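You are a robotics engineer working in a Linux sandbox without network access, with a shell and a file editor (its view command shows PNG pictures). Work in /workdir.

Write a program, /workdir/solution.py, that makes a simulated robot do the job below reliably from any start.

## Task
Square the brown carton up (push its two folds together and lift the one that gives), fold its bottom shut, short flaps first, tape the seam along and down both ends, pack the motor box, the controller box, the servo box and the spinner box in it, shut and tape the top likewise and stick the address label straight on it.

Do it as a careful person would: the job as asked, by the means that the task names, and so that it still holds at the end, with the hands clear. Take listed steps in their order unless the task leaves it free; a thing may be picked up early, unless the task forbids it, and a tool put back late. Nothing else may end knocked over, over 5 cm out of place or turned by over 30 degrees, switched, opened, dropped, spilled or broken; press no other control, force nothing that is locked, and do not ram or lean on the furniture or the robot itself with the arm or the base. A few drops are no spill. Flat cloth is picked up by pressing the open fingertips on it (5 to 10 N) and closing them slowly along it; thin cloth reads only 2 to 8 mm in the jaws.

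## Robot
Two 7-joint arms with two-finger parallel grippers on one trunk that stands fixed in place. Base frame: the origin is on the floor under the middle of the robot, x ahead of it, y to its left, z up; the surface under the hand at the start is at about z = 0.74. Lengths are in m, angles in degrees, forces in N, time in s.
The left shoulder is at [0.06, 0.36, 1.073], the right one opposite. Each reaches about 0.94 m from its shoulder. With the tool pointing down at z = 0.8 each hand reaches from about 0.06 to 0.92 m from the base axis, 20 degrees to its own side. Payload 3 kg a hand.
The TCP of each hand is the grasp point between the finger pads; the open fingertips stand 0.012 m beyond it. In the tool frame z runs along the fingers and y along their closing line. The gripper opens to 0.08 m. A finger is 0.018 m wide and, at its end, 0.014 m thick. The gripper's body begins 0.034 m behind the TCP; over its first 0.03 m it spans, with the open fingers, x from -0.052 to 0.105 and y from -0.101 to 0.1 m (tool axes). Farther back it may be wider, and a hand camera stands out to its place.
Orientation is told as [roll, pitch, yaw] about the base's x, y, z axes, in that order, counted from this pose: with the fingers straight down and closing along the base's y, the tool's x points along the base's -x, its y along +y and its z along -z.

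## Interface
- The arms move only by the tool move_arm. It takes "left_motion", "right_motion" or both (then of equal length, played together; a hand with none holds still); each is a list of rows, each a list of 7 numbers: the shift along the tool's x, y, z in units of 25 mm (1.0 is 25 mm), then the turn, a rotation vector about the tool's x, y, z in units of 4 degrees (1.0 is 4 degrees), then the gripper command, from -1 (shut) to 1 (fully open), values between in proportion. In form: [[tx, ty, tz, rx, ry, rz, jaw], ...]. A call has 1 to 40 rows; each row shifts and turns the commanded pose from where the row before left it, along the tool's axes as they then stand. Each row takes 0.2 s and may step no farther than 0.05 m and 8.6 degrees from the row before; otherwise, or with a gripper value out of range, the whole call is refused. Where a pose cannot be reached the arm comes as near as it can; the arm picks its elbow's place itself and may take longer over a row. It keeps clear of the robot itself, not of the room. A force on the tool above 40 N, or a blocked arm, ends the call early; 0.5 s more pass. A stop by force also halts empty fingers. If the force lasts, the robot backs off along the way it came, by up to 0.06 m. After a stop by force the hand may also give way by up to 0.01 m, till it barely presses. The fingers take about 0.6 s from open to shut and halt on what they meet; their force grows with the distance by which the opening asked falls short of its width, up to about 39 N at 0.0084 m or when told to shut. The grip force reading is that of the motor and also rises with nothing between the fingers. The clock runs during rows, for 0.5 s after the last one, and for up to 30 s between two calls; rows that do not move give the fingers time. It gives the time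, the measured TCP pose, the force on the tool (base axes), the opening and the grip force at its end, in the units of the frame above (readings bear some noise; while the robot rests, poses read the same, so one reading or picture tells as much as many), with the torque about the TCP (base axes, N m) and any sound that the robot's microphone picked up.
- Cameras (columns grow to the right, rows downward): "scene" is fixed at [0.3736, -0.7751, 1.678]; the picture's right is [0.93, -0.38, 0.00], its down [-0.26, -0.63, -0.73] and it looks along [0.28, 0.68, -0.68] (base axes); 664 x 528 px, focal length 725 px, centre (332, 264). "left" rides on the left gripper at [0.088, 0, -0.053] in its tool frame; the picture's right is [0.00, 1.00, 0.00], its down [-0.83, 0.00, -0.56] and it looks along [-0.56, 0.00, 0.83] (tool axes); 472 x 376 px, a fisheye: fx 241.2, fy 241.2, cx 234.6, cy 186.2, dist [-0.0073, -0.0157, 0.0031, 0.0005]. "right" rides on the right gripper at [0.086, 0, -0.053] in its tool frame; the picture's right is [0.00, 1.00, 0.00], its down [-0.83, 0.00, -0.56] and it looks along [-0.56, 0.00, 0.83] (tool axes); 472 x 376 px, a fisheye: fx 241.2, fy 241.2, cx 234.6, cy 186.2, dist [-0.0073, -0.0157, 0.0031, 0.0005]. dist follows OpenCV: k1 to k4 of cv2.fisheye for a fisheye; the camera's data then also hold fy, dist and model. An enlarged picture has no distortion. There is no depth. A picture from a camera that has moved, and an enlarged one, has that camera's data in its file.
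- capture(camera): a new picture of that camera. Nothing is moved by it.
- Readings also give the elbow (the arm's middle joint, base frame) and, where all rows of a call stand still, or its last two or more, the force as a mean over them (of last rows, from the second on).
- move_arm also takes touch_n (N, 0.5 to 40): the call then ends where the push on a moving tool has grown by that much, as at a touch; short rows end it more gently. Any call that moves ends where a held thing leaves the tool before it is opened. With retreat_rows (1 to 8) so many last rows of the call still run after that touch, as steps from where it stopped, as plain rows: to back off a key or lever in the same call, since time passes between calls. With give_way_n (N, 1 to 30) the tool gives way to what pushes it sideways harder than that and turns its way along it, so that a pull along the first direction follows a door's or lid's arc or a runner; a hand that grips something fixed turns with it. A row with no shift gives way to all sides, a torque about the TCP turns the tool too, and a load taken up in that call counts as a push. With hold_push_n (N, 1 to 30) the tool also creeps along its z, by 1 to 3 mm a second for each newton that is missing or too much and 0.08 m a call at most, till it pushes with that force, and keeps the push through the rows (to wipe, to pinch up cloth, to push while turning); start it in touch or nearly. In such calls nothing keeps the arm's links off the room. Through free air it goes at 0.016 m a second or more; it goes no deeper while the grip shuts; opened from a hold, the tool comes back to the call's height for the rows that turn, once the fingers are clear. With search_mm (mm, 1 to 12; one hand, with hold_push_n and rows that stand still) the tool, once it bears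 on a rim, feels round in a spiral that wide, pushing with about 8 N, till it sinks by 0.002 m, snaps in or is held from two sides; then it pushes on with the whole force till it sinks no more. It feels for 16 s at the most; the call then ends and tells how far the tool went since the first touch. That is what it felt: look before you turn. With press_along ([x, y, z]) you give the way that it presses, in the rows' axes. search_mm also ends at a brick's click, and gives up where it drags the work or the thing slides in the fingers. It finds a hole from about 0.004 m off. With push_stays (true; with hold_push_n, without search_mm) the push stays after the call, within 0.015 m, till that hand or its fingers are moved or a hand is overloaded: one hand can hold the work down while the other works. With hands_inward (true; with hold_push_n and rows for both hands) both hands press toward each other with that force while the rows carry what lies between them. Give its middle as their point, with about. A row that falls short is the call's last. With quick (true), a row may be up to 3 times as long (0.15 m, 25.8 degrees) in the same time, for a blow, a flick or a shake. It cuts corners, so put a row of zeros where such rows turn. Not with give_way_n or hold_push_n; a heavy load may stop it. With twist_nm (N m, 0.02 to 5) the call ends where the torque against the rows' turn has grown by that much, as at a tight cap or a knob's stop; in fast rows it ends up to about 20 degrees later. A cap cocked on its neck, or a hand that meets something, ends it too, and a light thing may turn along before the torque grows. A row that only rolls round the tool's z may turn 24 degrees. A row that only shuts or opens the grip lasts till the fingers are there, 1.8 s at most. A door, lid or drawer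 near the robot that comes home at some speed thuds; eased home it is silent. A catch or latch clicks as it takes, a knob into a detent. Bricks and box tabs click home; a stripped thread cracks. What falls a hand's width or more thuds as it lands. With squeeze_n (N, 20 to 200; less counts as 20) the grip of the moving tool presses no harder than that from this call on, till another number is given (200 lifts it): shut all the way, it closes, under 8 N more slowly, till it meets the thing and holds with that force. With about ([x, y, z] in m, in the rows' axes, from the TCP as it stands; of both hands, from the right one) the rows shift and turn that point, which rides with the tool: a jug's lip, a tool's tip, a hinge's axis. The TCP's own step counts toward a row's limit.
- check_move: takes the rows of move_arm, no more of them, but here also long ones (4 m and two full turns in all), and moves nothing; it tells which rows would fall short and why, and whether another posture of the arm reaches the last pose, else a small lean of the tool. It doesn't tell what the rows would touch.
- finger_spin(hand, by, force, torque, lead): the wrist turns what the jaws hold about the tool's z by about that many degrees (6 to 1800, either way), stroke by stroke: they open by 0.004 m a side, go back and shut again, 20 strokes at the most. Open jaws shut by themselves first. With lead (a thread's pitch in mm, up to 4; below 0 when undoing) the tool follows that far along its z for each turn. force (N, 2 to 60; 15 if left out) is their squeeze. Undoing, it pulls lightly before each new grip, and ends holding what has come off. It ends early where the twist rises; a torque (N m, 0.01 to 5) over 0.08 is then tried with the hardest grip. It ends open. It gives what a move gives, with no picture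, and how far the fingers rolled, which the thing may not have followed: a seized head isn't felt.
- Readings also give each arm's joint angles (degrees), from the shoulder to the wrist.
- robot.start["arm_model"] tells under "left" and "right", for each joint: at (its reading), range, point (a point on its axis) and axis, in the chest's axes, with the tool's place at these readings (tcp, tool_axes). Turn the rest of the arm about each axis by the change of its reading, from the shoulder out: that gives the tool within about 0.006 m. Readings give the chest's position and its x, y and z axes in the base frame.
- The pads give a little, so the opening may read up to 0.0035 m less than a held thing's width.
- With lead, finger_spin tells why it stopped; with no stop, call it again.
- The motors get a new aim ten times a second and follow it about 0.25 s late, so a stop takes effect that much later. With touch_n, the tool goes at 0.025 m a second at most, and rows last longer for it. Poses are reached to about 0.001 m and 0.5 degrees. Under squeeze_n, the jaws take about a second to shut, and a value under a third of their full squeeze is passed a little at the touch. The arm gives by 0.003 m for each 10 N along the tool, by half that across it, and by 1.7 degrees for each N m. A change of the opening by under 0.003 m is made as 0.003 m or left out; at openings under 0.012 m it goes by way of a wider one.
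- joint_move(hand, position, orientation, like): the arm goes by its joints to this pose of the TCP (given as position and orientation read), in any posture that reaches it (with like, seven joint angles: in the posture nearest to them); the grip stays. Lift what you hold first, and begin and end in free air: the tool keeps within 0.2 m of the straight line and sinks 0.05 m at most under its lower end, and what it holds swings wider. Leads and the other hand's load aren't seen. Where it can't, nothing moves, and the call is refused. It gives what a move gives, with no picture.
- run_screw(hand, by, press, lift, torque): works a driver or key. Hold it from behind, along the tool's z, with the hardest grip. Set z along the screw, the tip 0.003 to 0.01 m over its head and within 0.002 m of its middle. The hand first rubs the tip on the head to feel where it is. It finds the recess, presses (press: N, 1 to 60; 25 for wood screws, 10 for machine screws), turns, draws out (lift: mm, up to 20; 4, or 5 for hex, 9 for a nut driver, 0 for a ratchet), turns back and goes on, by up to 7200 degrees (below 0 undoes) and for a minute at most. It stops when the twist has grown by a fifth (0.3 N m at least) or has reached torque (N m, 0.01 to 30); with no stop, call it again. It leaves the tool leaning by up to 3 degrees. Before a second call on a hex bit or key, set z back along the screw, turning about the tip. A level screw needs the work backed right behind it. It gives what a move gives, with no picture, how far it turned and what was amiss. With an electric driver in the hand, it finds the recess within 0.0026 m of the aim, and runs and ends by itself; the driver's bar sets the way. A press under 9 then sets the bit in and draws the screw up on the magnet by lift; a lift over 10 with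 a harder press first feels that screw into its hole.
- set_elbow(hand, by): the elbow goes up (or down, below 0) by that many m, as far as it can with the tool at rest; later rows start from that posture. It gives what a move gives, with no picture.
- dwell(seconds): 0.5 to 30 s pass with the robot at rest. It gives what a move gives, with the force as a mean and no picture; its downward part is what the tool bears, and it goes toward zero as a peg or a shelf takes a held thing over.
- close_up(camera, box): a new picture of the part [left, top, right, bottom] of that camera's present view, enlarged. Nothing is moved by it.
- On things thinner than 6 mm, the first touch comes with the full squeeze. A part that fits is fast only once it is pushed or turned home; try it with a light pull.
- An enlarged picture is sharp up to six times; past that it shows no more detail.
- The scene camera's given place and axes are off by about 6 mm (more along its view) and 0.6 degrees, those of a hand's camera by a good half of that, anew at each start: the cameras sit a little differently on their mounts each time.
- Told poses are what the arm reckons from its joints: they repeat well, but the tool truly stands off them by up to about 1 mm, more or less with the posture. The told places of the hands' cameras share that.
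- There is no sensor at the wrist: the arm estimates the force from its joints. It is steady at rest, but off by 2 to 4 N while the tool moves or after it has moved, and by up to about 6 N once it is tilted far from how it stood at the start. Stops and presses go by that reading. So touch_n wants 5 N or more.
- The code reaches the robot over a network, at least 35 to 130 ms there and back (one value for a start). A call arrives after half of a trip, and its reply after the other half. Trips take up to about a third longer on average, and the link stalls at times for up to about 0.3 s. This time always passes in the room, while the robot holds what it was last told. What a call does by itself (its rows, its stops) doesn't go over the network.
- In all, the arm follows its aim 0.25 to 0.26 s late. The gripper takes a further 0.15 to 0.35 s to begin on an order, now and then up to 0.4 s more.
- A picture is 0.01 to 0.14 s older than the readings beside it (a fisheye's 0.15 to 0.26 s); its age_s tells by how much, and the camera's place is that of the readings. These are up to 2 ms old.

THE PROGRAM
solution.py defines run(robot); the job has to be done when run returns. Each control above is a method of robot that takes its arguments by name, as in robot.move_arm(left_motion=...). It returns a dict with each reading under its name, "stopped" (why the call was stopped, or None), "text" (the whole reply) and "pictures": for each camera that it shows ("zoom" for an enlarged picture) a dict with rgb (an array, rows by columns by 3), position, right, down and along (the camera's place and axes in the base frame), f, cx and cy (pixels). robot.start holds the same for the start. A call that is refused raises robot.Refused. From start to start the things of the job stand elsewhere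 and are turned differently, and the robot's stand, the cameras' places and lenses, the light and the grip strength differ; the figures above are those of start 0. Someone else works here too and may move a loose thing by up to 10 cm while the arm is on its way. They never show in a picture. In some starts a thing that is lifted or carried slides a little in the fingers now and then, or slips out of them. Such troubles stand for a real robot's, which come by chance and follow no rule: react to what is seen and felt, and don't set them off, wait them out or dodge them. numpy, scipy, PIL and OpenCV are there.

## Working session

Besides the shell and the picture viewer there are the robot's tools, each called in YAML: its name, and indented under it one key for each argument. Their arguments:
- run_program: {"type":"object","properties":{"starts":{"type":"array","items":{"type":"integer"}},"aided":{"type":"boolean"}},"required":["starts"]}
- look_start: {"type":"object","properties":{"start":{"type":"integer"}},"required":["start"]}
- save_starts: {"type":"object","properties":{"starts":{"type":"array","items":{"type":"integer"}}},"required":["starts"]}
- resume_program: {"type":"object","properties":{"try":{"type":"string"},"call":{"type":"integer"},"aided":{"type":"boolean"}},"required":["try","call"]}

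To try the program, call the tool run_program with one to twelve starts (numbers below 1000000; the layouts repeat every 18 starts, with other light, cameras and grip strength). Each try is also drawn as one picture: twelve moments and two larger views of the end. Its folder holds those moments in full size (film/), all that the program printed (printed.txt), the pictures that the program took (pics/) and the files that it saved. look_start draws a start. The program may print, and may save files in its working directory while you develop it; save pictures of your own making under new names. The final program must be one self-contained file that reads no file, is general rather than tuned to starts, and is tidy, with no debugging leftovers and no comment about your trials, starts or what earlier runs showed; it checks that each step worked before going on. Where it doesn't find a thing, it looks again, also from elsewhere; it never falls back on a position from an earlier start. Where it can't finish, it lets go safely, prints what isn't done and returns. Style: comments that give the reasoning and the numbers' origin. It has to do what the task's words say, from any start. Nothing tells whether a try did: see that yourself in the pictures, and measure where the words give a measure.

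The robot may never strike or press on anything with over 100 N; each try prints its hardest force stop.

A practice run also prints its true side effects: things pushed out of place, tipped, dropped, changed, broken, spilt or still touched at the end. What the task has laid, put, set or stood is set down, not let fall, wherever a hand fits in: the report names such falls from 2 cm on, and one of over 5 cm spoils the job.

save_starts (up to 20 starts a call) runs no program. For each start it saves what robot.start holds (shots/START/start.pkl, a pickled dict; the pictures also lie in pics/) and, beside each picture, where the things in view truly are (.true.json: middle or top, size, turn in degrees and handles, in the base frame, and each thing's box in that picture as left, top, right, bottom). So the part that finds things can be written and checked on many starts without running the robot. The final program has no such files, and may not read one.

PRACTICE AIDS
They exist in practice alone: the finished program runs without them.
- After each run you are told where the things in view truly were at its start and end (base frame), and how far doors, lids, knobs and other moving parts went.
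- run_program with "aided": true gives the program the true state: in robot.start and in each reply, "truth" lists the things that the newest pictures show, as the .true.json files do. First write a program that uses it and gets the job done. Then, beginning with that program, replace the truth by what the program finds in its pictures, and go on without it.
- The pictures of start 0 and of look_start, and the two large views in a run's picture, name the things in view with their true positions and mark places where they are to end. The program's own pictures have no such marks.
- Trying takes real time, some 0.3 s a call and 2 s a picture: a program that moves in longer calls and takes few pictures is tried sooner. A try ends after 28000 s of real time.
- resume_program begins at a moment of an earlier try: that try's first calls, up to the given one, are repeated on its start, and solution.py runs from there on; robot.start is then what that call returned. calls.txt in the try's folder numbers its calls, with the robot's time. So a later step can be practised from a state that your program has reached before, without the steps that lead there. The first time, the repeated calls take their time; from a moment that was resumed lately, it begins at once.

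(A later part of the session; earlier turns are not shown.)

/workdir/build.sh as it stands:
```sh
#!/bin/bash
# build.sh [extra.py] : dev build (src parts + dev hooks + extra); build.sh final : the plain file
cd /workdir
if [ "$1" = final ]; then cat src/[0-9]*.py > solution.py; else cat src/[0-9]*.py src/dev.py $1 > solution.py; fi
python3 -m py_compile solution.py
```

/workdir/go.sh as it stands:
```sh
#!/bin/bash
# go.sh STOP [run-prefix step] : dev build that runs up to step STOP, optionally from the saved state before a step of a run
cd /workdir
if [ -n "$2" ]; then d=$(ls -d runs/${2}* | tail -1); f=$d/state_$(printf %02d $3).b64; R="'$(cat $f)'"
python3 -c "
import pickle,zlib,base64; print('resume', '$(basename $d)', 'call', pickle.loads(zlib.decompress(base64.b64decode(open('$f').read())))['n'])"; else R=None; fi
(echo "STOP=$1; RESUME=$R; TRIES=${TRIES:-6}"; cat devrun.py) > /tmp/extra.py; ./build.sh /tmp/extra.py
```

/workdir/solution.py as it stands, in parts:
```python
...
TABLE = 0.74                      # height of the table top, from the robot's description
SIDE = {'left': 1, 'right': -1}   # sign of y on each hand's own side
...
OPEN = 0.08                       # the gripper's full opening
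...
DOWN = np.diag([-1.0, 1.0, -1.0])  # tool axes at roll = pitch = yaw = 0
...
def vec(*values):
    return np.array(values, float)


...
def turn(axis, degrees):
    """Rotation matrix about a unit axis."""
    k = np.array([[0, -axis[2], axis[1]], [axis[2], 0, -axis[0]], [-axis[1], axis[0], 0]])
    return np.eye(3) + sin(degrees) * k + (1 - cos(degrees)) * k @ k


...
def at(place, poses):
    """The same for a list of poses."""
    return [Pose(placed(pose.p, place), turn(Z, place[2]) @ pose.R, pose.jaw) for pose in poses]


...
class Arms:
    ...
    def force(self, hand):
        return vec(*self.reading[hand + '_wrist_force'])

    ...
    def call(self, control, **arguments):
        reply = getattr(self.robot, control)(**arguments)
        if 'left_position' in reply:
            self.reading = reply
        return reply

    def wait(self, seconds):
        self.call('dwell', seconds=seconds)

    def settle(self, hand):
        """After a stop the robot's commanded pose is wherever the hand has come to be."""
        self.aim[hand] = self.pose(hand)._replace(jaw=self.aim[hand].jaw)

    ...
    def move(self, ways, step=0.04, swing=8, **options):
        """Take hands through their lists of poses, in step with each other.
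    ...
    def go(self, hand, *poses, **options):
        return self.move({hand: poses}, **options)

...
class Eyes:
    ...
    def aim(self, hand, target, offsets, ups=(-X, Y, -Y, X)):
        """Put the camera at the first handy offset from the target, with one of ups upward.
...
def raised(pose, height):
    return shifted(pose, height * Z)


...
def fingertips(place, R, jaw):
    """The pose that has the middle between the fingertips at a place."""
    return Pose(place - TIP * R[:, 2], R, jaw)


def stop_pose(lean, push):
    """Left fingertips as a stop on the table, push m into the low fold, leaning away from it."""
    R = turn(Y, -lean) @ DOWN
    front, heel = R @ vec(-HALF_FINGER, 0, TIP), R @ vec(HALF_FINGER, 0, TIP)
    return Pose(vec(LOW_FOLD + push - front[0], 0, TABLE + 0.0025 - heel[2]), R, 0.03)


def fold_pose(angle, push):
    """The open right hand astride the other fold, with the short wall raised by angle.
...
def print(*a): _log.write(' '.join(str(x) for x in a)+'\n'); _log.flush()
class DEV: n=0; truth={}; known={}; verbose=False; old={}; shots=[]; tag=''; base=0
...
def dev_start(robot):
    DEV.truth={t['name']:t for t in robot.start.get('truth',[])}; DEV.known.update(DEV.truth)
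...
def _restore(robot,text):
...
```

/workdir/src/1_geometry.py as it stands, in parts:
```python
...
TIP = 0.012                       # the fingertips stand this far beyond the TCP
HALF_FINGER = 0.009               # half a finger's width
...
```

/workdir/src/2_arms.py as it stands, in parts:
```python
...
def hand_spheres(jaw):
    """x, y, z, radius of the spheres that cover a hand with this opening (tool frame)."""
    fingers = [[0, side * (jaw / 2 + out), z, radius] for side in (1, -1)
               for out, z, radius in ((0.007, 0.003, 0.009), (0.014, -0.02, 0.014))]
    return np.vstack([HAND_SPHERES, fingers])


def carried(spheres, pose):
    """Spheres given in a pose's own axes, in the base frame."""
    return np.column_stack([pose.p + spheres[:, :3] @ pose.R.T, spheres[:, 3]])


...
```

View /workdir/runs/068_start3/film.png

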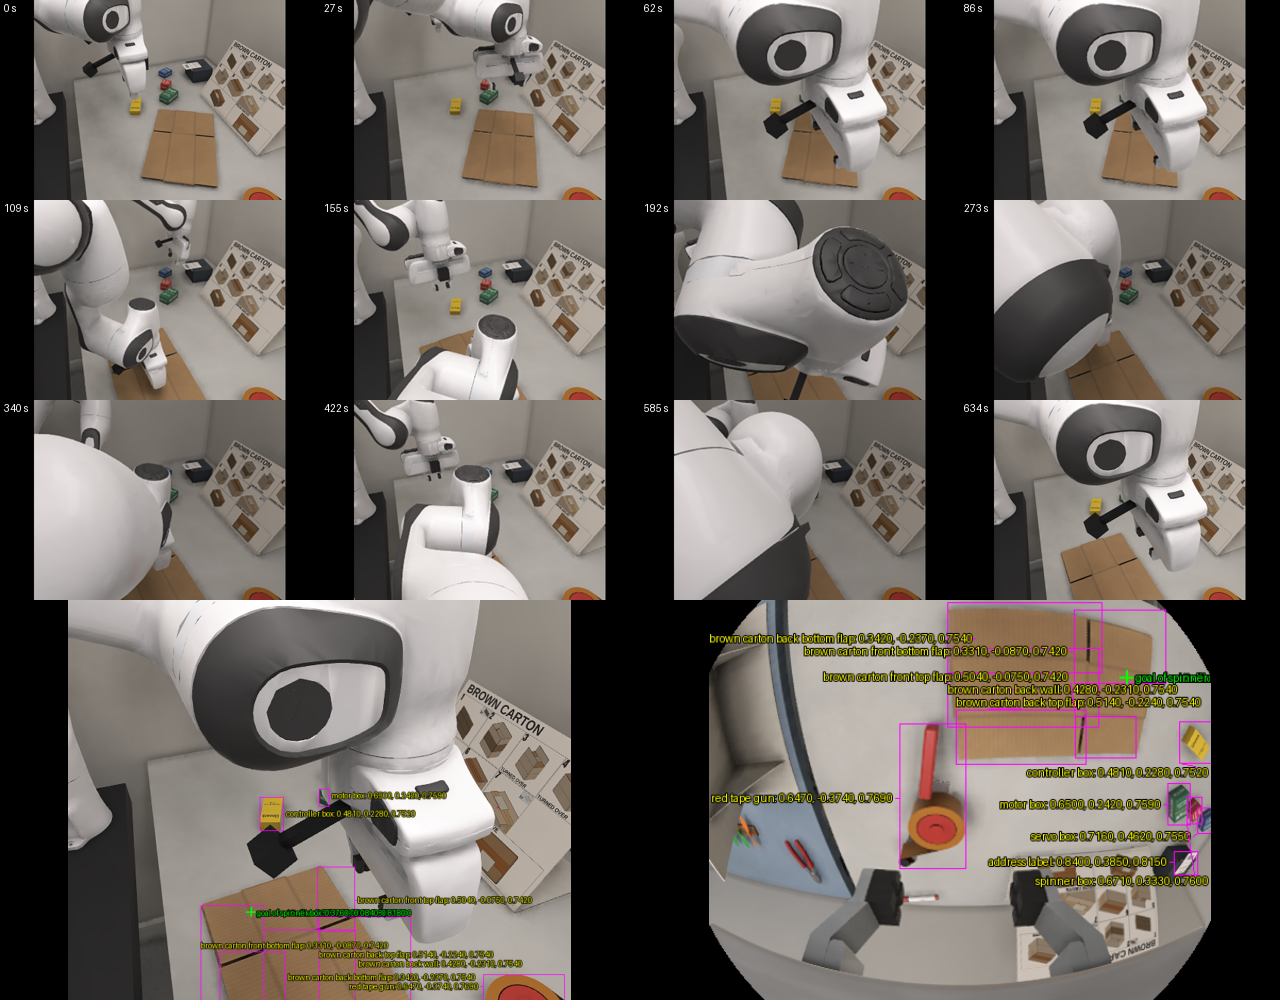

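```bash
cd /workdir && ./go.sh 20 068_start3 1 && cat >> solution.py <<'E'
def run(robot):
    job,_=_restore(robot,RESUME); dev_start(robot); arms=job.arms
    for h in SIDE: arms.settle(h); arms.aim[h]=arms.aim[h]._replace(jaw={'left':0.03,'right':OPEN}[h])
    place=vec(0.421,-0.13,-85.629)
    def hands(angle, push):
        return {'left': at(place, [stop_pose(np.clip(angle - 40, 4, 32), push)]), 'right': at(place, [fold_pose(angle, push)])}
    arms.move(hands(2,-0.012),step=0.01)
    arms.move(hands(2,0.01),step=0.003); arms.move(hands(2,0.015),step=0.003)
    for a in (3.5,5,8,11,15,20,25,30,35,40):
        arms.move(hands(a,np.interp(a,(6,24),(0.015,0.007))),step=0.01); arms.call('capture',camera='scene')
        print(a,[(n[13:],t.get('now'),t['centre']) for n,t in DEV.truth.items() if n.endswith('wall') or n=='brown carton'])
E
grep -h -B3 -A2 '^  \[[0-9]*\]m L 4.. *,[0-9-]*,75[45] F.*,[23][0-9],' runs/068_start5/log.txt | cut -c1-120 | head
```

```text
resume 068_start3 call 67
  [112]m L 444,58,775 F0,0,0 w30 R 442,-313,787 F-0,-0,1 w80  | 
  [113]m L 444,58,755 F0,0,0 w30 R 441,-313,767 F-0,0,1 w80  | 
  [114]m L 445,43,754 F1,19,1 w30 R 443,-298,766 F-1,-19,1 w80  | 
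  [115]m L 445,43,754 F1,31,3 w30 R 444,-298,767 F-0,-31,0 w80  | 
  [116]m L 446,48,757 F0,15,-1 w30 R 444,-165,912 F-0,-12,15 w80  | 
  [117]m L 444,53,767 F-0,0,-1 w30  | 
```

resume_program:
  try: "068_start3"
  call: 107
  aided: true

```text
start 3: the program crashed; ended at 157 s after 20 calls; force stops 1, the hardest at 42 N; side effects: none; picture: runs/069_start3/film.png
truly, at the start (base frame, m): motor box middle [0.65, 0.242, 0.759], turned -59.0 degrees; brown carton inside top [0.594, 0.047, 0.818], turned -119.0 degrees; controller box middle [0.481, 0.228, 0.752], turned 159.0 degrees; servo box middle [0.716, 0.462, 0.755], turned -64.0 degrees; spinner box middle [0.671, 0.333, 0.76], turned 46.0 degrees; address label middle [0.84, 0.385, 0.815], turned -94.0 degrees; brown carton back bottom flap middle [0.483, -0.063, 0.751], turned to 0.0 degrees (shut 90.0, open 0.0); brown carton right bottom flap middle [0.47, -0.096, 0.744], turned to -0.0 degrees (shut 90.0, open 0.0); brown carton back wall middle [0.559, -0.105, 0.751], turned to 178.0 degrees (shut 90.0, open 0.0); brown carton right wall middle [0.542, -0.136, 0.744], turned to 2.0 degrees (shut 90.0, open 0.0); brown carton left bottom flap middle [0.575, 0.097, 0.748], turned to 0.0 degrees (shut 90.0, open 0.0); brown carton front bottom flap middle [0.555, 0.068, 0.742], turned to 0.0 degrees (shut 90.0, open 0.0); brown carton back top flap middle [0.635, -0.146, 0.751], turned to 0.0 degrees (shut 90.0, open 0.0); brown carton right top flap middle [0.615, -0.175, 0.744], turned to -0.0 degrees (shut 90.0, open 0.0); brown carton left wall middle [0.648, 0.058, 0.748], turned to 2.0 degrees (shut 90.0, open 0.0); brown carton front top flap middle [0.707, -0.014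, 0.742], turned to 0.0 degrees (shut 90.0, open 0.0)
truly, at the end (base frame, m): motor box middle [0.65, 0.242, 0.759], turned -59.0 degrees; brown carton inside top [0.375, -0.055, 0.818], turned -85.0 degrees; controller box middle [0.481, 0.228, 0.752], turned 159.0 degrees; servo box middle [0.716, 0.462, 0.755], turned -64.0 degrees; spinner box middle [0.671, 0.333, 0.76], turned 46.0 degrees; address label middle [0.84, 0.385, 0.815], turned -94.0 degrees; brown carton left wall middle [0.414, -0.017, 0.748], turned to 2.0 degrees (shut 90.0, open 0.0); brown carton back wall middle [0.429, -0.201, 0.751], turned to 178.0 degrees (shut 90.0, open 0.0); brown carton left top flap middle [0.496, -0.01, 0.748], turned to 0.1 degrees (shut 90.0, open 0.0); brown carton left bottom flap middle [0.331, -0.024, 0.748], turned to 0.1 degrees (shut 90.0, open 0.0); brown carton right bottom flap middle [0.35, -0.243, 0.744], turned to 0.1 degrees (shut 90.0, open 0.0); brown carton back top flap middle [0.515, -0.194, 0.751], turned to 0.3 degrees (shut 90.0, open 0.0); brown carton back bottom flap middle [0.343, -0.208, 0.751], turned to 0.3 degrees (shut 90.0, open 0.0); brown carton front top flap middle [0.503, -0.045, 0.742], turned to -0.0 degrees (shut 90.0, open 0.0); brown carton front bottom flap middle [0.33, -0.059, 0.742], turned to 0.0 degrees (shut 90.0, open 0.0); red tape gun middle [0.647, -0.374, 0.769], turned -8.0 degrees
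truly, parts that move: brown carton back bottom flap turns from 90 (shut) to 0 (open) degrees: 0 at the start, 0 to 0.3 on the way, 0.3 at the end; brown carton right bottom flap turns from 90 (shut) to 0 (open) degrees: -0 at the start, -0 to 0.1 on the way, 0.1 at the end; brown carton back wall turns from 90 (shut) to 0 (open) degrees: 178 at the start, 177.9 to 178 on the way, 178 at the end; brown carton right wall turns from 90 (shut) to 0 (open) degrees: 2 at the start, 2 to 2 on the way, 2 at the end; brown carton left bottom flap turns from 90 (shut) to 0 (open) degrees: 0 at the start, 0 to 0.1 on the way, 0.1 at the end; brown carton front bottom flap turns from 90 (shut) to 0 (open) degrees: 0 at the start, 0 to 0.1 on the way, 0 at the end; brown carton back top flap turns from 90 (shut) to 0 (open) degrees: 0 at the start, 0 to 0.3 on the way, 0.3 at the end; brown carton right top flap turns from 90 (shut) to 0 (open) degrees: -0 at the start, -0 to -0 on the way, -0 at the end
Traceback (most recent call last):
  File "solution.py", line 2422, in run
    arms.move(hands(a,np.interp(a,(6,24),(0.015,0.007))),step=0.01); arms.call('capture',camera='scene')
    ~~~~~~~~~^^^^^^^^^^^^^^^^^^^^^^^^^^^^^^^^^^^^^^^^^^^^^^^^^^^^^^
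  File "solution.py", line 298, in move
    raise Trouble(why)
<run_path>.Trouble: stopped in row 2 (right hand): the force on the tool passed its limit at 42 N (the readings are from after the stop); the commanded pose is now the measured one
```

```bash
cd /workdir && cut -c1-220 runs/069_start3/log.txt | sed 's/; the commanded.*|/|/'
```

```text
  [68]m L 406,76,755 F-0,-0,4 w30 R 434,-293,767 F0,1,1 w80  | lw=2
  [69]m L 407,61,755 F-2,20,7 w30 R 434,-279,766 F2,-17,1 w80  | 
  [70]m L 407,61,755 F-4,31,10 w30 R 435,-278,766 F2,-28,-1 w80  | 
  [71]m L 407,61,755 F-4,31,10 w30 R 435,-278,769 F4,-30,-0 w80  | 
3.5 [('back wall', 178.0, [0.429, -0.207, 0.754]), ('left wall', 2.0, [0.414, -0.023, 0.749])]
  [73]m L 407,61,755 F-4,32,10 w30 R 435,-278,773 F4,-30,-0 w80  | 
5 [('back wall', 178.0, [0.429, -0.207, 0.756]), ('left wall', 2.0, [0.414, -0.022, 0.75])]
  [75]m L 407,61,755 F-2,30,9 w30 R 435,-278,780 F4,-30,0 w80  | 
8 [('back wall', 178.0, [0.429, -0.206, 0.761]), ('left wall', 2.0, [0.414, -0.022, 0.751])]
  [77]m L 407,62,755 F-2,27,8 w30 R 434,-277,788 F3,-28,1 w80  | 
11 [('back wall', 178.0, [0.429, -0.205, 0.767]), ('left wall', 2.1, [0.414, -0.022, 0.753])]
  [79]m L 407,62,755 F-1,26,8 w30 R 435,-276,798 F3,-25,1 w80  | 
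15 [('back wall', 178.0, [0.429, -0.204, 0.774]), ('left wall', 2.1, [0.414, -0.021, 0.755])]
  [81]m L 407,63,755 F-1,22,8 w30 R 434,-274,810 F2,-27,4 w80  | 
20 [('back wall', 178.0, [0.429, -0.202, 0.782]), ('left wall', 2.1, [0.414, -0.019, 0.757])]
  [83]m L 407,65,755 F-1,22,8 w30 R 434,-270,822 F3,-26,4 w80  | 
25 [('back wall', 177.9, [0.429, -0.199, 0.79]), ('left wall', 2.1, [0.413, -0.017, 0.759])]
  [85]m L 407,67,755 F-2,25,7 w30 R 435,-266,833 F3,-33,5 w80  | 
30 [('back wall', 177.9, [0.429, -0.195, 0.799]), ('left wall', 2.1, [0.413, -0.015, 0.762])]
[87]m L 407,68,754 F2,-1,2 w30 q38,26,3,144,8,8,-53 R 434,-262,842 F2,0,-1 w80 q-83,48,80,153,-68,42,52 STOP stopped in row 2 (right hand): the force on the tool passed its limit at 42 N (the readings are from after the 
```

```bash
cd /workdir && cat > exp_sq.py <<'E'
def run(robot):
    job,_=_restore(robot,RESUME); dev_start(robot); arms=job.arms
    for h in SIDE: arms.settle(h); arms.aim[h]=arms.aim[h]._replace(jaw={'left':0.03,'right':OPEN}[h])
    place=PLACE
    def hands(angle, push,dl=0,dr=0):
        return {'left': at(place, [raised(stop_pose(4, push),dl/1000)]), 'right': at(place, [raised(fold_pose(angle, push),dr/1000)])}
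    ang=lambda: next(t['now'] for n,t in DEV.truth.items() if n.endswith(('left wall','right wall')))
    for dl,dr in GRID:
        arms.move(hands(2,-0.008,dl,dr),step=0.01); f0=[arms.force(h) for h in SIDE]; out=[]; a0=ang(); push=0.008
        while True:
            arms.move(hands(2 if push<0.0085 else 3,push,dl,dr),step=0.003)
            f=[(arms.force(h)-z)@turn(Z,place[2]) for h,z in zip(SIDE,f0)]
            out.append(f'{f[1][0]:.0f}/{f[0][2]:.0f}:{ang():.1f}')
            if ang()>a0+0.5 or max(np.linalg.norm(arms.force(h)) for h in SIDE)>34.5 or push>0.025: break
            push+=0.0015
        print('R',dl,dr,a0,*out)
        arms.move(hands(2,-0.008,dl,dr),step=0.01)
        if ang()>2.05:
            top=at(place,[fingertips(vec(-0.02,0,TABLE+0.009),turn(Z,90)@DOWN,OPEN)])[0]
            arms.go('right',raised(arms.aim['right'],0.05),raised(top,0.05)); arms.go('right',top,step=0.01); arms.wait(2); arms.go('right',raised(top,0.05),raised(hands(2,-0.008)['right'][0],0.05))
E
./go.sh 20 068_start3 1; (echo "PLACE=vec(0.421,-0.13,-85.629); GRID=[(0,0),(-1,0),(1,0),(0,-1),(0,1),(1,1),(-1,1),(0,2),(2,0),(-2,0),(0,3),(1,2),(-1,2),(0,0)]"; cat exp_sq.py) >> solution.py
```

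```text
resume 068_start3 call 67
```

resume_program:
  try: "068_start3"
  call: 107
  aided: true

```text
start 3: the program ran to its end; ended at 242 s after 95 calls; force stops 0; side effects: none; picture: runs/070_start3/film.png
truly, at the start (base frame, m): motor box middle [0.65, 0.242, 0.759], turned -59.0 degrees; brown carton inside top [0.594, 0.047, 0.818], turned -119.0 degrees; controller box middle [0.481, 0.228, 0.752], turned 159.0 degrees; servo box middle [0.716, 0.462, 0.755], turned -64.0 degrees; spinner box middle [0.671, 0.333, 0.76], turned 46.0 degrees; address label middle [0.84, 0.385, 0.815], turned -94.0 degrees; brown carton back bottom flap middle [0.483, -0.063, 0.751], turned to 0.0 degrees (shut 90.0, open 0.0); brown carton right bottom flap middle [0.47, -0.096, 0.744], turned to -0.0 degrees (shut 90.0, open 0.0); brown carton back wall middle [0.559, -0.105, 0.751], turned to 178.0 degrees (shut 90.0, open 0.0); brown carton right wall middle [0.542, -0.136, 0.744], turned to 2.0 degrees (shut 90.0, open 0.0); brown carton left bottom flap middle [0.575, 0.097, 0.748], turned to 0.0 degrees (shut 90.0, open 0.0); brown carton front bottom flap middle [0.555, 0.068, 0.742], turned to 0.0 degrees (shut 90.0, open 0.0); brown carton back top flap middle [0.635, -0.146, 0.751], turned to 0.0 degrees (shut 90.0, open 0.0); brown carton right top flap middle [0.615, -0.175, 0.744], turned to -0.0 degrees (shut 90.0, open 0.0); brown carton left wall middle [0.648, 0.058, 0.748], turned to 2.0 degrees (shut 90.0, open 0.0); brown carton front top flap middle [0.707, -0.014, 0.742], turned to 0.0 degrees (shut 90.0, open 0.0)
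truly, at the end (base frame, m): brown carton middle [0.414, -0.059, 0.742], turned -85.0 degrees; motor box middle [0.65, 0.242, 0.759], turned -59.0 degrees; brown carton inside top [0.372, -0.063, 0.818], turned -85.0 degrees; controller box middle [0.481, 0.228, 0.752], turned 159.0 degrees; servo box middle [0.716, 0.462, 0.755], turned -64.0 degrees; spinner box middle [0.671, 0.333, 0.76], turned 46.0 degrees; address label middle [0.84, 0.385, 0.815], turned -94.0 degrees; brown carton back wall middle [0.426, -0.209, 0.751], turned to 178.0 degrees (shut 90.0, open 0.0); brown carton left wall middle [0.411, -0.024, 0.748], turned to 2.0 degrees (shut 90.0, open 0.0); brown carton back top flap middle [0.512, -0.202, 0.751], turned to 0.0 degrees (shut 90.0, open 0.0); brown carton back bottom flap middle [0.34, -0.216, 0.751], turned to 0.0 degrees (shut 90.0, open 0.0); brown carton left top flap middle [0.494, -0.018, 0.748], turned to 0.0 degrees (shut 90.0, open 0.0); brown carton left bottom flap middle [0.329, -0.031, 0.748], turned to 0.0 degrees (shut 90.0, open 0.0); brown carton front top flap middle [0.5, -0.053, 0.742], turned to 0.1 degrees (shut 90.0, open 0.0); brown carton front bottom flap middle [0.328, -0.066, 0.742], turned to 0.1 degrees (shut 90.0, open 0.0); red tape gun middle [0.647, -0.374, 0.769], turned -8.0 degrees
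truly, parts that move: brown carton back bottom flap turns from 90 (shut) to 0 (open) degrees: 0 at the start, 0 to 0 on the way, 0 at the end; brown carton right bottom flap turns from 90 (shut) to 0 (open) degrees: -0 at the start, -0 to -0 on the way, -0 at the end; brown carton back wall turns from 90 (shut) to 0 (open) degrees: 178 at the start, 177 to 178 on the way, 178 at the end; brown carton right wall turns from 90 (shut) to 0 (open) degrees: 2 at the start, 2 to 2 on the way, 2 at the end; brown carton left bottom flap turns from 90 (shut) to 0 (open) degrees: 0 at the start, 0 to 0 on the way, 0 at the end; brown carton front bottom flap turns from 90 (shut) to 0 (open) degrees: 0 at the start, 0 to 0.1 on the way, 0.1 at the end; brown carton back top flap turns from 90 (shut) to 0 (open) degrees: 0 at the start, 0 to 0 on the way, 0 at the end; brown carton right top flap turns from 90 (shut) to 0 (open) degrees: -0 at the start, -0 to -0 on the way, -0 at the end
```

```bash
cd /workdir && grep '^R ' runs/070_start3/log.txt | cut -c1-200
```

```text
R 0 0 2.0 15/2:2.0 18/3:2.0 22/4:2.1 26/6:2.1 29/6:2.1 33/6:2.8
R -1 0 2.0 14/2:2.0 18/2:2.0 22/4:2.0 26/4:2.0 29/5:2.0 32/6:3.0
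R 1 0 2.0 16/4:2.0 21/6:2.0 24/7:2.0 27/8:2.0 30/8:2.0 36/10:2.0
R 0 -1 2.0 16/4:2.0 18/5:2.0 23/6:2.0 26/7:2.0 30/8:2.0
R 0 1 2.0 17/3:2.0 20/7:2.0 23/7:3.0
R 1 1 2.0 17/6:2.0 20/6:2.0 24/7:2.1 28/8:2.1 31/9:2.1 35/9:2.1
R -1 1 2.0 16/2:2.0 20/3:2.0 23/4:2.9
R 0 2 2.0 18/7:2.0 22/7:2.0 25/9:2.0 31/9:2.0 33/10:2.0
R 2 0 2.0 16/5:2.0 20/3:2.0 23/4:2.0 28/6:2.0 31/6:2.0
R -2 0 2.0 17/6:2.0 22/8:2.0 24/8:2.0 28/9:2.0 32/10:2.0
R 0 3 2.0 19/2:2.0 23/3:3.0
R 1 2 2.0 18/5:2.0 23/6:2.0 27/6:2.0 29/7:2.0 34/9:2.0
R -1 2 2.0 21/6:2.0 23/6:2.0 26/8:2.0 31/8:2.0 34/9:2.0
R 0 0 2.0 20/1:2.0 24/3:2.0 27/4:2.0 31/4:2.0 34/6:2.0
```

```bash
cd /workdir; grep -h -A3 '^  \[[0-9]*\]m L [0-9]*,[0-9-]*,75[3-6] F[0-9-]*,[12][0-9],.* R ' runs/06[3-6]*/log.txt | grep 'L [0-9]*,[0-9-]*,75[3-6] F[0-9-]*,[123][0-9],' | cut -c1-100 | head -40
```

```text
  [145]m L 469,41,754 F1,20,1 w30 R 420,-297,766 F-4,-19,1 w80  | C=452,-77,742,y-98,t0
  [146]m L 469,41,754 F3,32,2 w30 R 421,-297,766 F-6,-31,1 w80  | C=453,-77,742,y-98,t0
  [291]m L 448,61,754 F0,19,0 w30 R 436,-280,766 F-2,-20,2 w80  | C=444,-58,742,y-92,t0
  [292]m L 448,61,754 F0,30,3 w30 R 436,-280,766 F-2,-30,1 w80  | 
  [138]m L 464,82,754 F0,17,4 w30 R 424,-258,766 F-4,-20,1 w80  | 
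  [139]m L 464,82,754 F-0,29,6 w30 R 425,-257,766 F-4,-33,1 w80  | 
  [108]m L 401,63,755 F-3,17,6 w30 R 439,-276,767 F5,-16,2 w80  | 
  [109]m L 401,62,755 F-4,32,9 w30 R 440,-276,767 F5,-28,1 w80  | 
  [111]m L 447,43,755 F-1,17,4 w30 R 438,-298,766 F0,-18,-0 w80  | 
  [112]m L 447,43,755 F-2,30,7 w30 R 439,-297,766 F0,-31,-0 w80  | 
  [135]m L 468,39,755 F1,18,2 w30 R 420,-300,766 F-5,-18,2 w80  | C=451,-79,742,y-98,t0
  [136]m L 468,38,755 F2,30,4 w30 R 421,-299,765 F-6,-31,3 w80  | C=452,-79,742,y-98,t0
  [139]m L 446,60,754 F-0,16,1 w30 R 441,-281,766 F-1,-18,1 w80  | C=444,-59,742,y-91,t0
  [140]m L 446,60,754 F-1,30,4 w30 R 442,-281,766 F-0,-28,-0 w80  | 
  [124]m L 463,121,754 F3,15,0 w30 R 424,-218,766 F-4,-16,-0 w80  | 
  [125]m L 463,121,754 F3,27,2 w30 R 424,-218,765 F-4,-27,1 w80  | 
  [126]m L 464,121,754 F3,32,4 w30 R 425,-218,765 F-5,-31,2 w80  | 
  [123]m L 465,81,755 F2,18,6 w30 R 424,-259,766 F-4,-20,3 w80  | 
  [124]m L 465,80,755 F4,29,7 w30 R 425,-259,766 F-4,-32,2 w80  | 
  [101]m L 448,44,754 F0,18,2 w30 R 442,-297,767 F-0,-19,-1 w80  | C=444,-75,742,y-91,t0
  [102]m L 448,44,755 F0,31,4 w30 R 442,-297,766 F-0,-30,-1 w80  | C=445,-75,742,y-91,t0
  [117]m L 445,42,754 F2,16,3 w30 R 439,-300,767 F-2,-19,2 w80  | 
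  [118]m L 445,41,754 F1,29,6 w30 R 439,-300,767 F-2,-33,2 w80  | 
  [125]m L 449,22,755 F-1,16,4 w31 R 439,-320,766 F-2,-18,1 w80  | 
  [126]m L 449,21,755 F0,28,7 w31 R 439,-320,767 F-2,-31,1 w80  | 
  [117]m L 442,122,755 F0,22,2 w30 R 407,-218,766 F-3,-22,1 w80  | C=428,3,742,y-96,t0
  [118]m L 442,122,755 F1,32,4 w30 R 408,-218,766 F-5,-33,2 w80  | C=429,3,742,y-96,t0
```

```bash
cd /workdir && sed -i 's/def hands(angle, push,dl=0,dr=0):/def hands(angle, push,dl=(4,0),dr=0):/; s/raised(stop_pose(4, push),dl\/1000)/raised(stop_pose(dl[0], min(push,0.003)),dl[1]\/1000)/; s/fold_pose(angle, push),dr/fold_pose(angle, push+max(push-0.003,0)),dr/; s/push=0.008$/push=0.005/; s/push<0.0085/push<0.0055/' exp_sq.py && ./go.sh 20 068_start3 1; (echo "PLACE=vec(0.421,-0.13,-85.629); GRID=[(l,dr) for dr in (0,2,1,3) for l in ((11,-3.5),(8,-3.5),(8,-1.5),(15,-3.5))]"; cat exp_sq.py) >> solution.py
```

```text
resume 068_start3 call 67
```

resume_program:
  try: "068_start3"
  call: 107
  aided: true

```text
start 3: the program crashed; ended at 145 s after 1 calls; force stops 1, the hardest at 40 N; side effects: none; picture: runs/071_start3/film.png
truly, at the start (base frame, m): motor box middle [0.65, 0.242, 0.759], turned -59.0 degrees; brown carton inside top [0.594, 0.047, 0.818], turned -119.0 degrees; controller box middle [0.481, 0.228, 0.752], turned 159.0 degrees; servo box middle [0.716, 0.462, 0.755], turned -64.0 degrees; spinner box middle [0.671, 0.333, 0.76], turned 46.0 degrees; address label middle [0.84, 0.385, 0.815], turned -94.0 degrees; brown carton back bottom flap middle [0.483, -0.063, 0.751], turned to 0.0 degrees (shut 90.0, open 0.0); brown carton right bottom flap middle [0.47, -0.096, 0.744], turned to -0.0 degrees (shut 90.0, open 0.0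); brown carton back wall middle [0.559, -0.105, 0.751], turned to 178.0 degrees (shut 90.0, open 0.0); brown carton right wall middle [0.542, -0.136, 0.744], turned to 2.0 degrees (shut 90.0, open 0.0); brown carton left bottom flap middle [0.575, 0.097, 0.748], turned to 0.0 degrees (shut 90.0, open 0.0); brown carton front bottom flap middle [0.555, 0.068, 0.742], turned to 0.0 degrees (shut 90.0, open 0.0); brown carton back top flap middle [0.635, -0.146, 0.751], turned to 0.0 degrees (shut 90.0, open 0.0); brown carton right top flap middle [0.615, -0.175, 0.744], turned to -0.0 degrees (shut 90.0, open 0.0); brown carton left wall middle [0.648, 0.058, 0.748], turned to 2.0 degrees (shut 90.0, open 0.0); brown carton front top flap middle [0.707, -0.014, 0.742], turned to 0.0 degrees (shut 90.0, open 0.0)
truly, at the end (base frame, m): brown carton middle [0.416, -0.057, 0.742], turned -85.0 degrees; motor box middle [0.65, 0.242, 0.759], turned -59.0 degrees; brown carton inside top [0.374, -0.06, 0.818], turned -85.0 degrees; controller box middle [0.481, 0.228, 0.752], turned 159.0 degrees; servo box middle [0.716, 0.462, 0.755], turned -64.0 degrees; spinner box middle [0.671, 0.333, 0.76], turned 46.0 degrees; address label middle [0.84, 0.385, 0.815], turned -94.0 degrees; brown carton back wall middle [0.428, -0.206, 0.751], turned to 178.0 degrees (shut 90.0, open 0.0); brown carton left wall middle [0.413, -0.022, 0.748], turned to 2.0 degrees (shut 90.0, open 0.0); brown carton back bottom flap middle [0.342, -0.213, 0.751], turned to 0.0 degrees (shut 90.0, open 0.0); brown carton back top flap middle [0.514, -0.2, 0.751], turned to 0.0 degrees (shut 90.0, open 0.0); brown carton left top flap middle [0.496, -0.015, 0.748], turned to 0.0 degrees (shut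 90.0, open 0.0); brown carton left bottom flap middle [0.331, -0.029, 0.748], turned to 0.0 degrees (shut 90.0, open 0.0); brown carton front top flap middle [0.502, -0.05, 0.742], turned to 0.0 degrees (shut 90.0, open 0.0); brown carton front bottom flap middle [0.33, -0.064, 0.742], turned to 0.1 degrees (shut 90.0, open 0.0); red tape gun middle [0.647, -0.374, 0.769], turned -8.0 degrees
truly, parts that move: brown carton back bottom flap turns from 90 (shut) to 0 (open) degrees: 0 at the start, 0 to 0 on the way, 0 at the end; brown carton right bottom flap turns from 90 (shut) to 0 (open) degrees: -0 at the start, -0 to -0 on the way, -0 at the end; brown carton back wall turns from 90 (shut) to 0 (open) degrees: 178 at the start, 178 to 178 on the way, 178 at the end; brown carton right wall turns from 90 (shut) to 0 (open) degrees: 2 at the start, 2 to 2 on the way, 2 at the end; brown carton left bottom flap turns from 90 (shut) to 0 (open) degrees: 0 at the start, 0 to 0 on the way, 0 at the end; brown carton front bottom flap turns from 90 (shut) to 0 (open) degrees: 0 at the start, 0 to 0.1 on the way, 0.1 at the end; brown carton back top flap turns from 90 (shut) to 0 (open) degrees: 0 at the start, 0 to 0 on the way, 0 at the end; brown carton right top flap turns from 90 (shut) to 0 (open) degrees: -0 at the start, -0 to -0 on the way, -0 at the end
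Traceback (most recent call last):
  File "solution.py", line 2422, in run
    arms.move(hands(2,-0.008,dl,dr),step=0.01); f0=[arms.force(h) for h in SIDE]; out=[]; a0=ang(); push=0.005
    ~~~~~~~~~^^^^^^^^^^^^^^^^^^^^^^^^^^^^^^^^^
  File "solution.py", line 298, in move
    raise Trouble(why)
<run_path>.Trouble: stopped in row 3 (left hand): the force on the tool passed its limit at 40 N (the readings are from after the stop); the commanded pose is now the measured one
```

```bash
cd /workdir && grep '^R ' runs/071_start3/log.txt | cut -c1-200
```

```text
(no output)
```

```bash
cd /workdir && sed -i 's/        arms.move(hands(2,-0.008,dl,dr),step=0.01); f0=/        arms.move(hands(2,-0.008,(dl[0],2),dr),step=0.01); fz=arms.force("left")[2]; arms.move(hands(2,-0.008,dl,dr),step=0.001); print("R table",round(arms.force("left")[2]-fz,1)); f0=/; s/^        arms.move(hands(2,-0.008,dl,dr),step=0.01)$/        arms.move(hands(2,-0.008,(dl[0],2),dr),step=0.01)/' exp_sq.py && ./go.sh 20 068_start3 1; (echo "PLACE=vec(0.421,-0.13,-85.629); GRID=[(l,dr) for dr in (0,2,1,3) for l in ((11,-3),(8,-3),(8,-1),(15,-3))]"; cat exp_sq.py) >> solution.py
```

```text
resume 068_start3 call 67
```

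resume_program:
  try: "068_start3"
  call: 107
  aided: true

```text
start 3: the program crashed; ended at 147 s after 3 calls; force stops 1, the hardest at 40 N; side effects: none; picture: runs/072_start3/film.png
truly, at the start (base frame, m): motor box middle [0.65, 0.242, 0.759], turned -59.0 degrees; brown carton inside top [0.594, 0.047, 0.818], turned -119.0 degrees; controller box middle [0.481, 0.228, 0.752], turned 159.0 degrees; servo box middle [0.716, 0.462, 0.755], turned -64.0 degrees; spinner box middle [0.671, 0.333, 0.76], turned 46.0 degrees; address label middle [0.84, 0.385, 0.815], turned -94.0 degrees; brown carton back bottom flap middle [0.483, -0.063, 0.751], turned to 0.0 degrees (shut 90.0, open 0.0); brown carton right bottom flap middle [0.47, -0.096, 0.744], turned to -0.0 degrees (shut 90.0, open 0.0); brown carton back wall middle [0.559, -0.105, 0.751], turned to 178.0 degrees (shut 90.0, open 0.0); brown carton right wall middle [0.542, -0.136, 0.744], turned to 2.0 degrees (shut 90.0, open 0.0); brown carton left bottom flap middle [0.575, 0.097, 0.748], turned to 0.0 degrees (shut 90.0, open 0.0); brown carton front bottom flap middle [0.555, 0.068, 0.742], turned to 0.0 degrees (shut 90.0, open 0.0); brown carton back top flap middle [0.635, -0.146, 0.751], turned to 0.0 degrees (shut 90.0, open 0.0); brown carton right top flap middle [0.615, -0.175, 0.744], turned to -0.0 degrees (shut 90.0, open 0.0); brown carton left wall middle [0.648, 0.058, 0.748], turned to 2.0 degrees (shut 90.0, open 0.0); brown carton front top flap middle [0.707, -0.014, 0.742], turned to 0.0 degrees (shut 90.0, open 0.0)
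truly, at the end (base frame, m): brown carton middle [0.416, -0.057, 0.742], turned -85.0 degrees; motor box middle [0.65, 0.242, 0.759], turned -59.0 degrees; brown carton inside top [0.374, -0.06, 0.818], turned -85.0 degrees; controller box middle [0.481, 0.228, 0.752], turned 159.0 degrees; servo box middle [0.716, 0.462, 0.755], turned -64.0 degrees; spinner box middle [0.671, 0.333, 0.76], turned 46.0 degrees; address label middle [0.84, 0.385, 0.815], turned -94.0 degrees; brown carton back wall middle [0.428, -0.206, 0.751], turned to 178.0 degrees (shut 90.0, open 0.0); brown carton left wall middle [0.413, -0.022, 0.748], turned to 2.0 degrees (shut 90.0, open 0.0); brown carton back top flap middle [0.514, -0.199, 0.751], turned to 0.0 degrees (shut 90.0, open 0.0); brown carton back bottom flap middle [0.342, -0.213, 0.751], turned to 0.0 degrees (shut 90.0, open 0.0); brown carton left top flap middle [0.495, -0.015, 0.748], turned to 0.0 degrees (shut 90.0, open 0.0); brown carton left bottom flap middle [0.331, -0.028, 0.748], turned to 0.0 degrees (shut 90.0, open 0.0); brown carton front top flap middle [0.502, -0.049, 0.742], turned to 0.0 degrees (shut 90.0, open 0.0); brown carton front bottom flap middle [0.33, -0.064, 0.742], turned to 0.1 degrees (shut 90.0, open 0.0); red tape gun middle [0.647, -0.374, 0.769], turned -8.0 degrees
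truly, parts that move: brown carton back bottom flap turns from 90 (shut) to 0 (open) degrees: 0 at the start, 0 to 0 on the way, 0 at the end; brown carton right bottom flap turns from 90 (shut) to 0 (open) degrees: -0 at the start, -0 to -0 on the way, -0 at the end; brown carton back wall turns from 90 (shut) to 0 (open) degrees: 178 at the start, 178 to 178 on the way, 178 at the end; brown carton right wall turns from 90 (shut) to 0 (open) degrees: 2 at the start, 2 to 2 on the way, 2 at the end; brown carton left bottom flap turns from 90 (shut) to 0 (open) degrees: 0 at the start, 0 to 0 on the way, 0 at the end; brown carton front bottom flap turns from 90 (shut) to 0 (open) degrees: 0 at the start, 0 to 0.1 on the way, 0.1 at the end; brown carton back top flap turns from 90 (shut) to 0 (open) degrees: 0 at the start, 0 to 0 on the way, 0 at the end; brown carton right top flap turns from 90 (shut) to 0 (open) degrees: -0 at the start, -0 to -0 on the way, -0 at the end
Traceback (most recent call last):
  File "solution.py", line 2424, in run
    arms.move(hands(2 if push<0.0055 else 3,push,dl,dr),step=0.003)
    ~~~~~~~~~^^^^^^^^^^^^^^^^^^^^^^^^^^^^^^^^^^^^^^^^^^^^^^^^^^^^^^
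  File "solution.py", line 298, in move
    raise Trouble(why)
<run_path>.Trouble: stopped in row 4 (left hand): the force on the tool passed its limit at 40 N (the readings are from after the stop); the commanded pose is now the measured one
```

```bash
cd /workdir && grep '^R ' runs/072_start3/log.txt | paste - - | cut -c1-200
```

```text
R table 1.2	
```

```bash
cd /workdir && cut -c1-150 runs/072_start3/log.txt | head; python3 - <<'E'
from off import *
P=stop_pose(11,0); print(P.p,P.R)
for n,l in(('front',-HALF_FINGER),('heel',HALF_FINGER)): print(n,P.p+P.R@vec(l,0,TIP))
print(carried(hand_spheres(0.03),P)[-6:])
E
```

```text
  [68]m L 406,73,758 F1,-0,4 w30 R 434,-289,766 F0,1,1 w80  | lw=2 C=416,-57,742,y-85,t0
  [69]m L 406,73,754 F-1,1,5 w30 R 434,-289,766 F1,1,1 w80  | 
R table 1.2
[70]m L 406,67,754 F1,0,3 w30 q21,28,19,147,15,-0,-64 R 434,-282,767 F-0,2,-0 w80 q-75,54,61,149,-82,34,53 STOP stopped in row 4 (left hand): the forc
[-0.1961  0.      0.756 ] [[-0.9816  0.      0.1908]
 [ 0.      1.      0.    ]
 [-0.1908  0.     -0.9816]]
front [-0.185   0.      0.7459]
heel [-0.2027  0.      0.7425]
[[-0.2621  0.      0.8226  0.02  ]
 [-0.299   0.      0.8032  0.019 ]
 [-0.1956  0.022   0.7531  0.009 ]
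 [-0.1999  0.029   0.7756  0.014 ]
 [-0.1956 -0.022   0.7531  0.009 ]
 [-0.1999 -0.029   0.7756  0.014 ]]
```

```bash
cd /workdir && cat > exp_sq.py <<'E'
def run(robot):
    job,_=_restore(robot,RESUME); dev_start(robot); arms=job.arms
    for h in SIDE: arms.settle(h); arms.aim[h]=arms.aim[h]._replace(jaw={'left':0.03,'right':OPEN}[h])
    place=PLACE
    L=lambda lean,push,dz: at(place,[raised(stop_pose(lean,push),dz/1000)])[0]
    R=lambda angle,push,dz: at(place,[raised(fold_pose(angle,push),dz/1000)])[0]
    ang=lambda: next(t['now'] for n,t in DEV.truth.items() if n.endswith(('left wall','right wall')))
    for (lean,dl),dr in GRID:
      try:
        arms.move({'left':[L(lean,-0.008,2)],'right':[R(2,-0.012,dr)]},step=0.01)
        arms.go('left',L(lean,0.001,2),step=0.003); fz=arms.force('left')[2]
        arms.go('left',L(lean,0.001,dl),step=0.001); fz=arms.force('left')[2]-fz
        f0=[arms.force(h) for h in SIDE]; out=[]; a0=ang(); push=0.012
        while True:
            arms.go('right',R(2 if push<0.0125 else 3,push,dr),step=0.003)
            f=[(arms.force(h)-z)@turn(Z,place[2]) for h,z in zip(SIDE,f0)]
            out.append(f'{f[1][0]:.0f}/{f[0][2]:.0f}:{ang():.1f}')
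            if ang()>a0+0.5 or max(np.linalg.norm(arms.force(h)) for h in SIDE)>33.5 or push>0.05: break
            push+=0.003
        print('R',lean,dl,dr,f'table {fz:.0f}',a0,*out)
      except Trouble as t: print('R',lean,dl,dr,t)
      arms.go('right',R(2,-0.012,dr),step=0.01); arms.go('left',L(lean,0.001,2),step=0.003)
      if ang()>2.05:
            top=at(place,[fingertips(vec(-0.02,0,TABLE+0.009),turn(Z,90)@DOWN,OPEN)])[0]
            arms.go('right',raised(arms.aim['right'],0.05),raised(top,0.05)); arms.go('right',top,step=0.01); arms.wait(2); arms.go('right',raised(top,0.05),raised(R(2,-0.012,0),0.05))
E
./go.sh 20 068_start3 1; (echo "PLACE=vec(0.421,-0.13,-85.629); GRID=[(l,dr) for dr in (0,2,1,3) for l in ((11,-3),(8,-3),(8,-1),(15,-3))]"; cat exp_sq.py) >> solution.py
```

```text
resume 068_start3 call 67
```

resume_program:
  try: "068_start3"
  call: 107
  aided: true

```text
start 3: the program ran to its end; ended at 413 s after 248 calls; force stops 0; side effects: parcel left is still touched; picture: runs/073_start3/film.png
truly, at the start (base frame, m): motor box middle [0.65, 0.242, 0.759], turned -59.0 degrees; brown carton inside top [0.594, 0.047, 0.818], turned -119.0 degrees; controller box middle [0.481, 0.228, 0.752], turned 159.0 degrees; servo box middle [0.716, 0.462, 0.755], turned -64.0 degrees; spinner box middle [0.671, 0.333, 0.76], turned 46.0 degrees; address label middle [0.84, 0.385, 0.815], turned -94.0 degrees; brown carton back bottom flap middle [0.483, -0.063, 0.751], turned to 0.0 degrees (shut 90.0, open 0.0); brown carton right bottom flap middle [0.47, -0.096, 0.744], turned to -0.0 degrees (shut 90.0, open 0.0); brown carton back wall middle [0.559, -0.105, 0.751], turned to 178.0 degrees (shut 90.0, open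 0.0); brown carton right wall middle [0.542, -0.136, 0.744], turned to 2.0 degrees (shut 90.0, open 0.0); brown carton left bottom flap middle [0.575, 0.097, 0.748], turned to 0.0 degrees (shut 90.0, open 0.0); brown carton front bottom flap middle [0.555, 0.068, 0.742], turned to 0.0 degrees (shut 90.0, open 0.0); brown carton back top flap middle [0.635, -0.146, 0.751], turned to 0.0 degrees (shut 90.0, open 0.0); brown carton right top flap middle [0.615, -0.175, 0.744], turned to -0.0 degrees (shut 90.0, open 0.0); brown carton left wall middle [0.648, 0.058, 0.748], turned to 2.0 degrees (shut 90.0, open 0.0); brown carton front top flap middle [0.707, -0.014, 0.742], turned to 0.0 degrees (shut 90.0, open 0.0)
truly, at the end (base frame, m): brown carton middle [0.414, -0.025, 0.742], turned -86.0 degrees; motor box middle [0.65, 0.242, 0.759], turned -59.0 degrees; brown carton inside top [0.372, -0.028, 0.818], turned -86.0 degrees; controller box middle [0.481, 0.228, 0.752], turned 159.0 degrees; servo box middle [0.716, 0.462, 0.755], turned -64.0 degrees; spinner box middle [0.671, 0.333, 0.76], turned 46.0 degrees; address label middle [0.84, 0.385, 0.815], turned -94.0 degrees; brown carton left wall middle [0.412, 0.01, 0.748], turned to 2.0 degrees (shut 90.0, open 0.0); brown carton right wall middle [0.427, -0.21, 0.744], turned to 2.0 degrees (shut 90.0, open 0.0); brown carton left bottom flap middle [0.33, 0.004, 0.748], turned to -0.0 degrees (shut 90.0, open 0.0); brown carton left top flap middle [0.494, 0.016, 0.748], turned to 0.0 degrees (shut 90.0, open 0.0); brown carton front bottom flap middle [0.328, -0.031, 0.742], turned to 0.2 degrees (shut 90.0, open 0.0); brown carton front top flap middle [0.501, -0.019, 0.742], turned to 0.2 degrees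 (shut 90.0, open 0.0); brown carton right top flap middle [0.51, -0.204, 0.744], turned to -0.0 degrees (shut 90.0, open 0.0); brown carton right bottom flap middle [0.345, -0.215, 0.744], turned to -0.0 degrees (shut 90.0, open 0.0); brown carton back wall middle [0.425, -0.174, 0.751], turned to 178.0 degrees (shut 90.0, open 0.0)
truly, parts that move: brown carton back bottom flap turns from 90 (shut) to 0 (open) degrees: 0 at the start, 0 to 0 on the way, 0 at the end; brown carton right bottom flap turns from 90 (shut) to 0 (open) degrees: -0 at the start, -0 to -0 on the way, -0 at the end; brown carton back wall turns from 90 (shut) to 0 (open) degrees: 178 at the start, 176.6 to 178 on the way, 178 at the end; brown carton right wall turns from 90 (shut) to 0 (open) degrees: 2 at the start, 2 to 2 on the way, 2 at the end; brown carton left bottom flap turns from 90 (shut) to 0 (open) degrees: 0 at the start, 0 to 0 on the way, -0 at the end; brown carton front bottom flap turns from 90 (shut) to 0 (open) degrees: 0 at the start, 0 to 0.2 on the way, 0.2 at the end; brown carton back top flap turns from 90 (shut) to 0 (open) degrees: 0 at the start, 0 to 0 on the way, 0 at the end; brown carton right top flap turns from 90 (shut) to 0 (open) degrees: -0 at the start, -0 to -0 on the way, -0 at the end
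```

```bash
cd /workdir && grep '^R ' runs/073_start3/log.txt | cut -c1-170
```

```text
R 11 -3 0 table 1 2.0 11/3:2.0 16/4:2.0 19/3:2.0 23/4:2.0 26/4:2.0 30/5:2.0 34/6:2.0 36/7:2.1
R 8 -3 0 table 3 2.0 11/1:2.0 15/1:2.0 19/1:3.0
R 8 -1 0 table 2 2.0 10/0:2.0 14/0:2.0 17/0:2.1 21/2:2.1 25/4:2.9
R 15 -3 0 table 3 2.0 9/3:2.0 13/3:2.0 17/2:3.4
R 11 -3 2 table 4 2.0 11/-1:2.0 12/1:3.2
R 8 -3 2 table 13 2.0 10/1:2.0 14/1:2.1 18/2:2.1 23/4:2.1 27/3:2.1 31/5:2.1 35/5:2.1
R 8 -1 2 table 7 2.0 10/1:2.0 13/1:2.0 17/2:2.1 21/2:2.1 18/5:2.1 19/4:2.1 20/5:2.1 20/8:2.1 21/8:2.1 20/10:2.1 16/9:2.0 21/9:2.0 20/10:2.0 22/10:2.0
R 15 -3 2 table 14 2.0 1/-1:2.0 1/-0:2.0 0/-0:2.0 1/-0:2.0 1/0:2.0 1/-0:2.0 1/0:2.0 -1/0:2.1 0/-0:2.0 0/0:2.0 1/-0:2.0 2/0:2.0 4/-1:2.0 6/-0:2.0
R 11 -3 1 table 10 2.0 1/-0:2.0 1/-1:2.0 0/-1:2.0 -0/-0:2.0 -0/-0:2.0 -2/-1:2.0 -1/-0:2.0 0/-1:2.0 1/-0:2.0 1/0:2.0 1/-0:2.0 3/-0:2.0 3/-1:2.0 5/-1:2.0
R 8 -3 1 table 13 2.1 1/-1:2.0 1/-0:2.1 1/-1:2.0 1/-1:2.0 0/-1:2.0 1/-1:2.0 0/-1:2.0 0/-1:2.0 1/-1:2.0 1/-0:2.0 3/-1:2.0 10/-0:2.1 4/-1:2.0 6/-1:2.0
R 8 -1 1 table 8 2.0 0/-1:2.0 -0/-1:2.0 0/-1:2.0 -1/-1:2.0 -0/-0:2.0 -0/-1:2.0 1/-0:2.0 0/-1:2.0 0/0:2.0 -0/-1:2.0 -0/-1:2.0 1/-1:2.0 2/-1:2.0 3/-1:2.0
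R 15 -3 1 table 12 2.0 1/0:2.0 2/0:2.0 1/-0:2.0 1/-0:2.0 2/-1:2.0 2/-0:2.0 3/0:2.0 2/-0:2.0 1/-0:2.0 1/-0:2.0 1/-0:2.0 3/-1:2.0 2/-1:2.0 5/-1:2.0
R 11 -3 3 table 13 2.1 1/-0:2.1 1/-1:2.1 2/-0:2.1 2/0:2.1 1/-1:2.1 1/-0:2.1 1/0:2.1 1/-1:2.1 2/-0:2.1 1/-1:2.1 2/-1:2.1 2/-0:2.1 2/-1:2.1 1/-1:2.1
R 8 -3 3 table 10 2.1 0/0:2.0 0/0:2.0 1/-0:2.0 2/-1:2.0 1/-0:2.0 2/-1:2.0 1/-0:2.0 1/0:2.1 0/-1:2.0 0/-1:2.0 -0/-1:2.0 -1/-1:2.0 -0/-0:2.0 0/-1:2.0
R 8 -1 3 table 5 2.0 2/-0:2.0 0/-1:2.0 0/-1:2.0 -1/-1:2.0 -0/-1:2.0 -0/-1:2.0 -1/-1:2.0 -1/-0:2.0 -1/-1:2.0 0/-1:2.0 0/-0:2.0 0/-1:2.0 0/-1:2.0 1/-1:2.0
R 15 -3 3 table 10 2.0 1/3:2.1 -0/2:2.1 -0/2:2.1 0/2:2.1 -0/3:2.1 1/3:2.1 0/3:2.1 1/3:2.1 1/3:2.1 0/2:2.1 -0/3:2.1 1/3:2.1 0/3:2.1 -1/3:2.1
```

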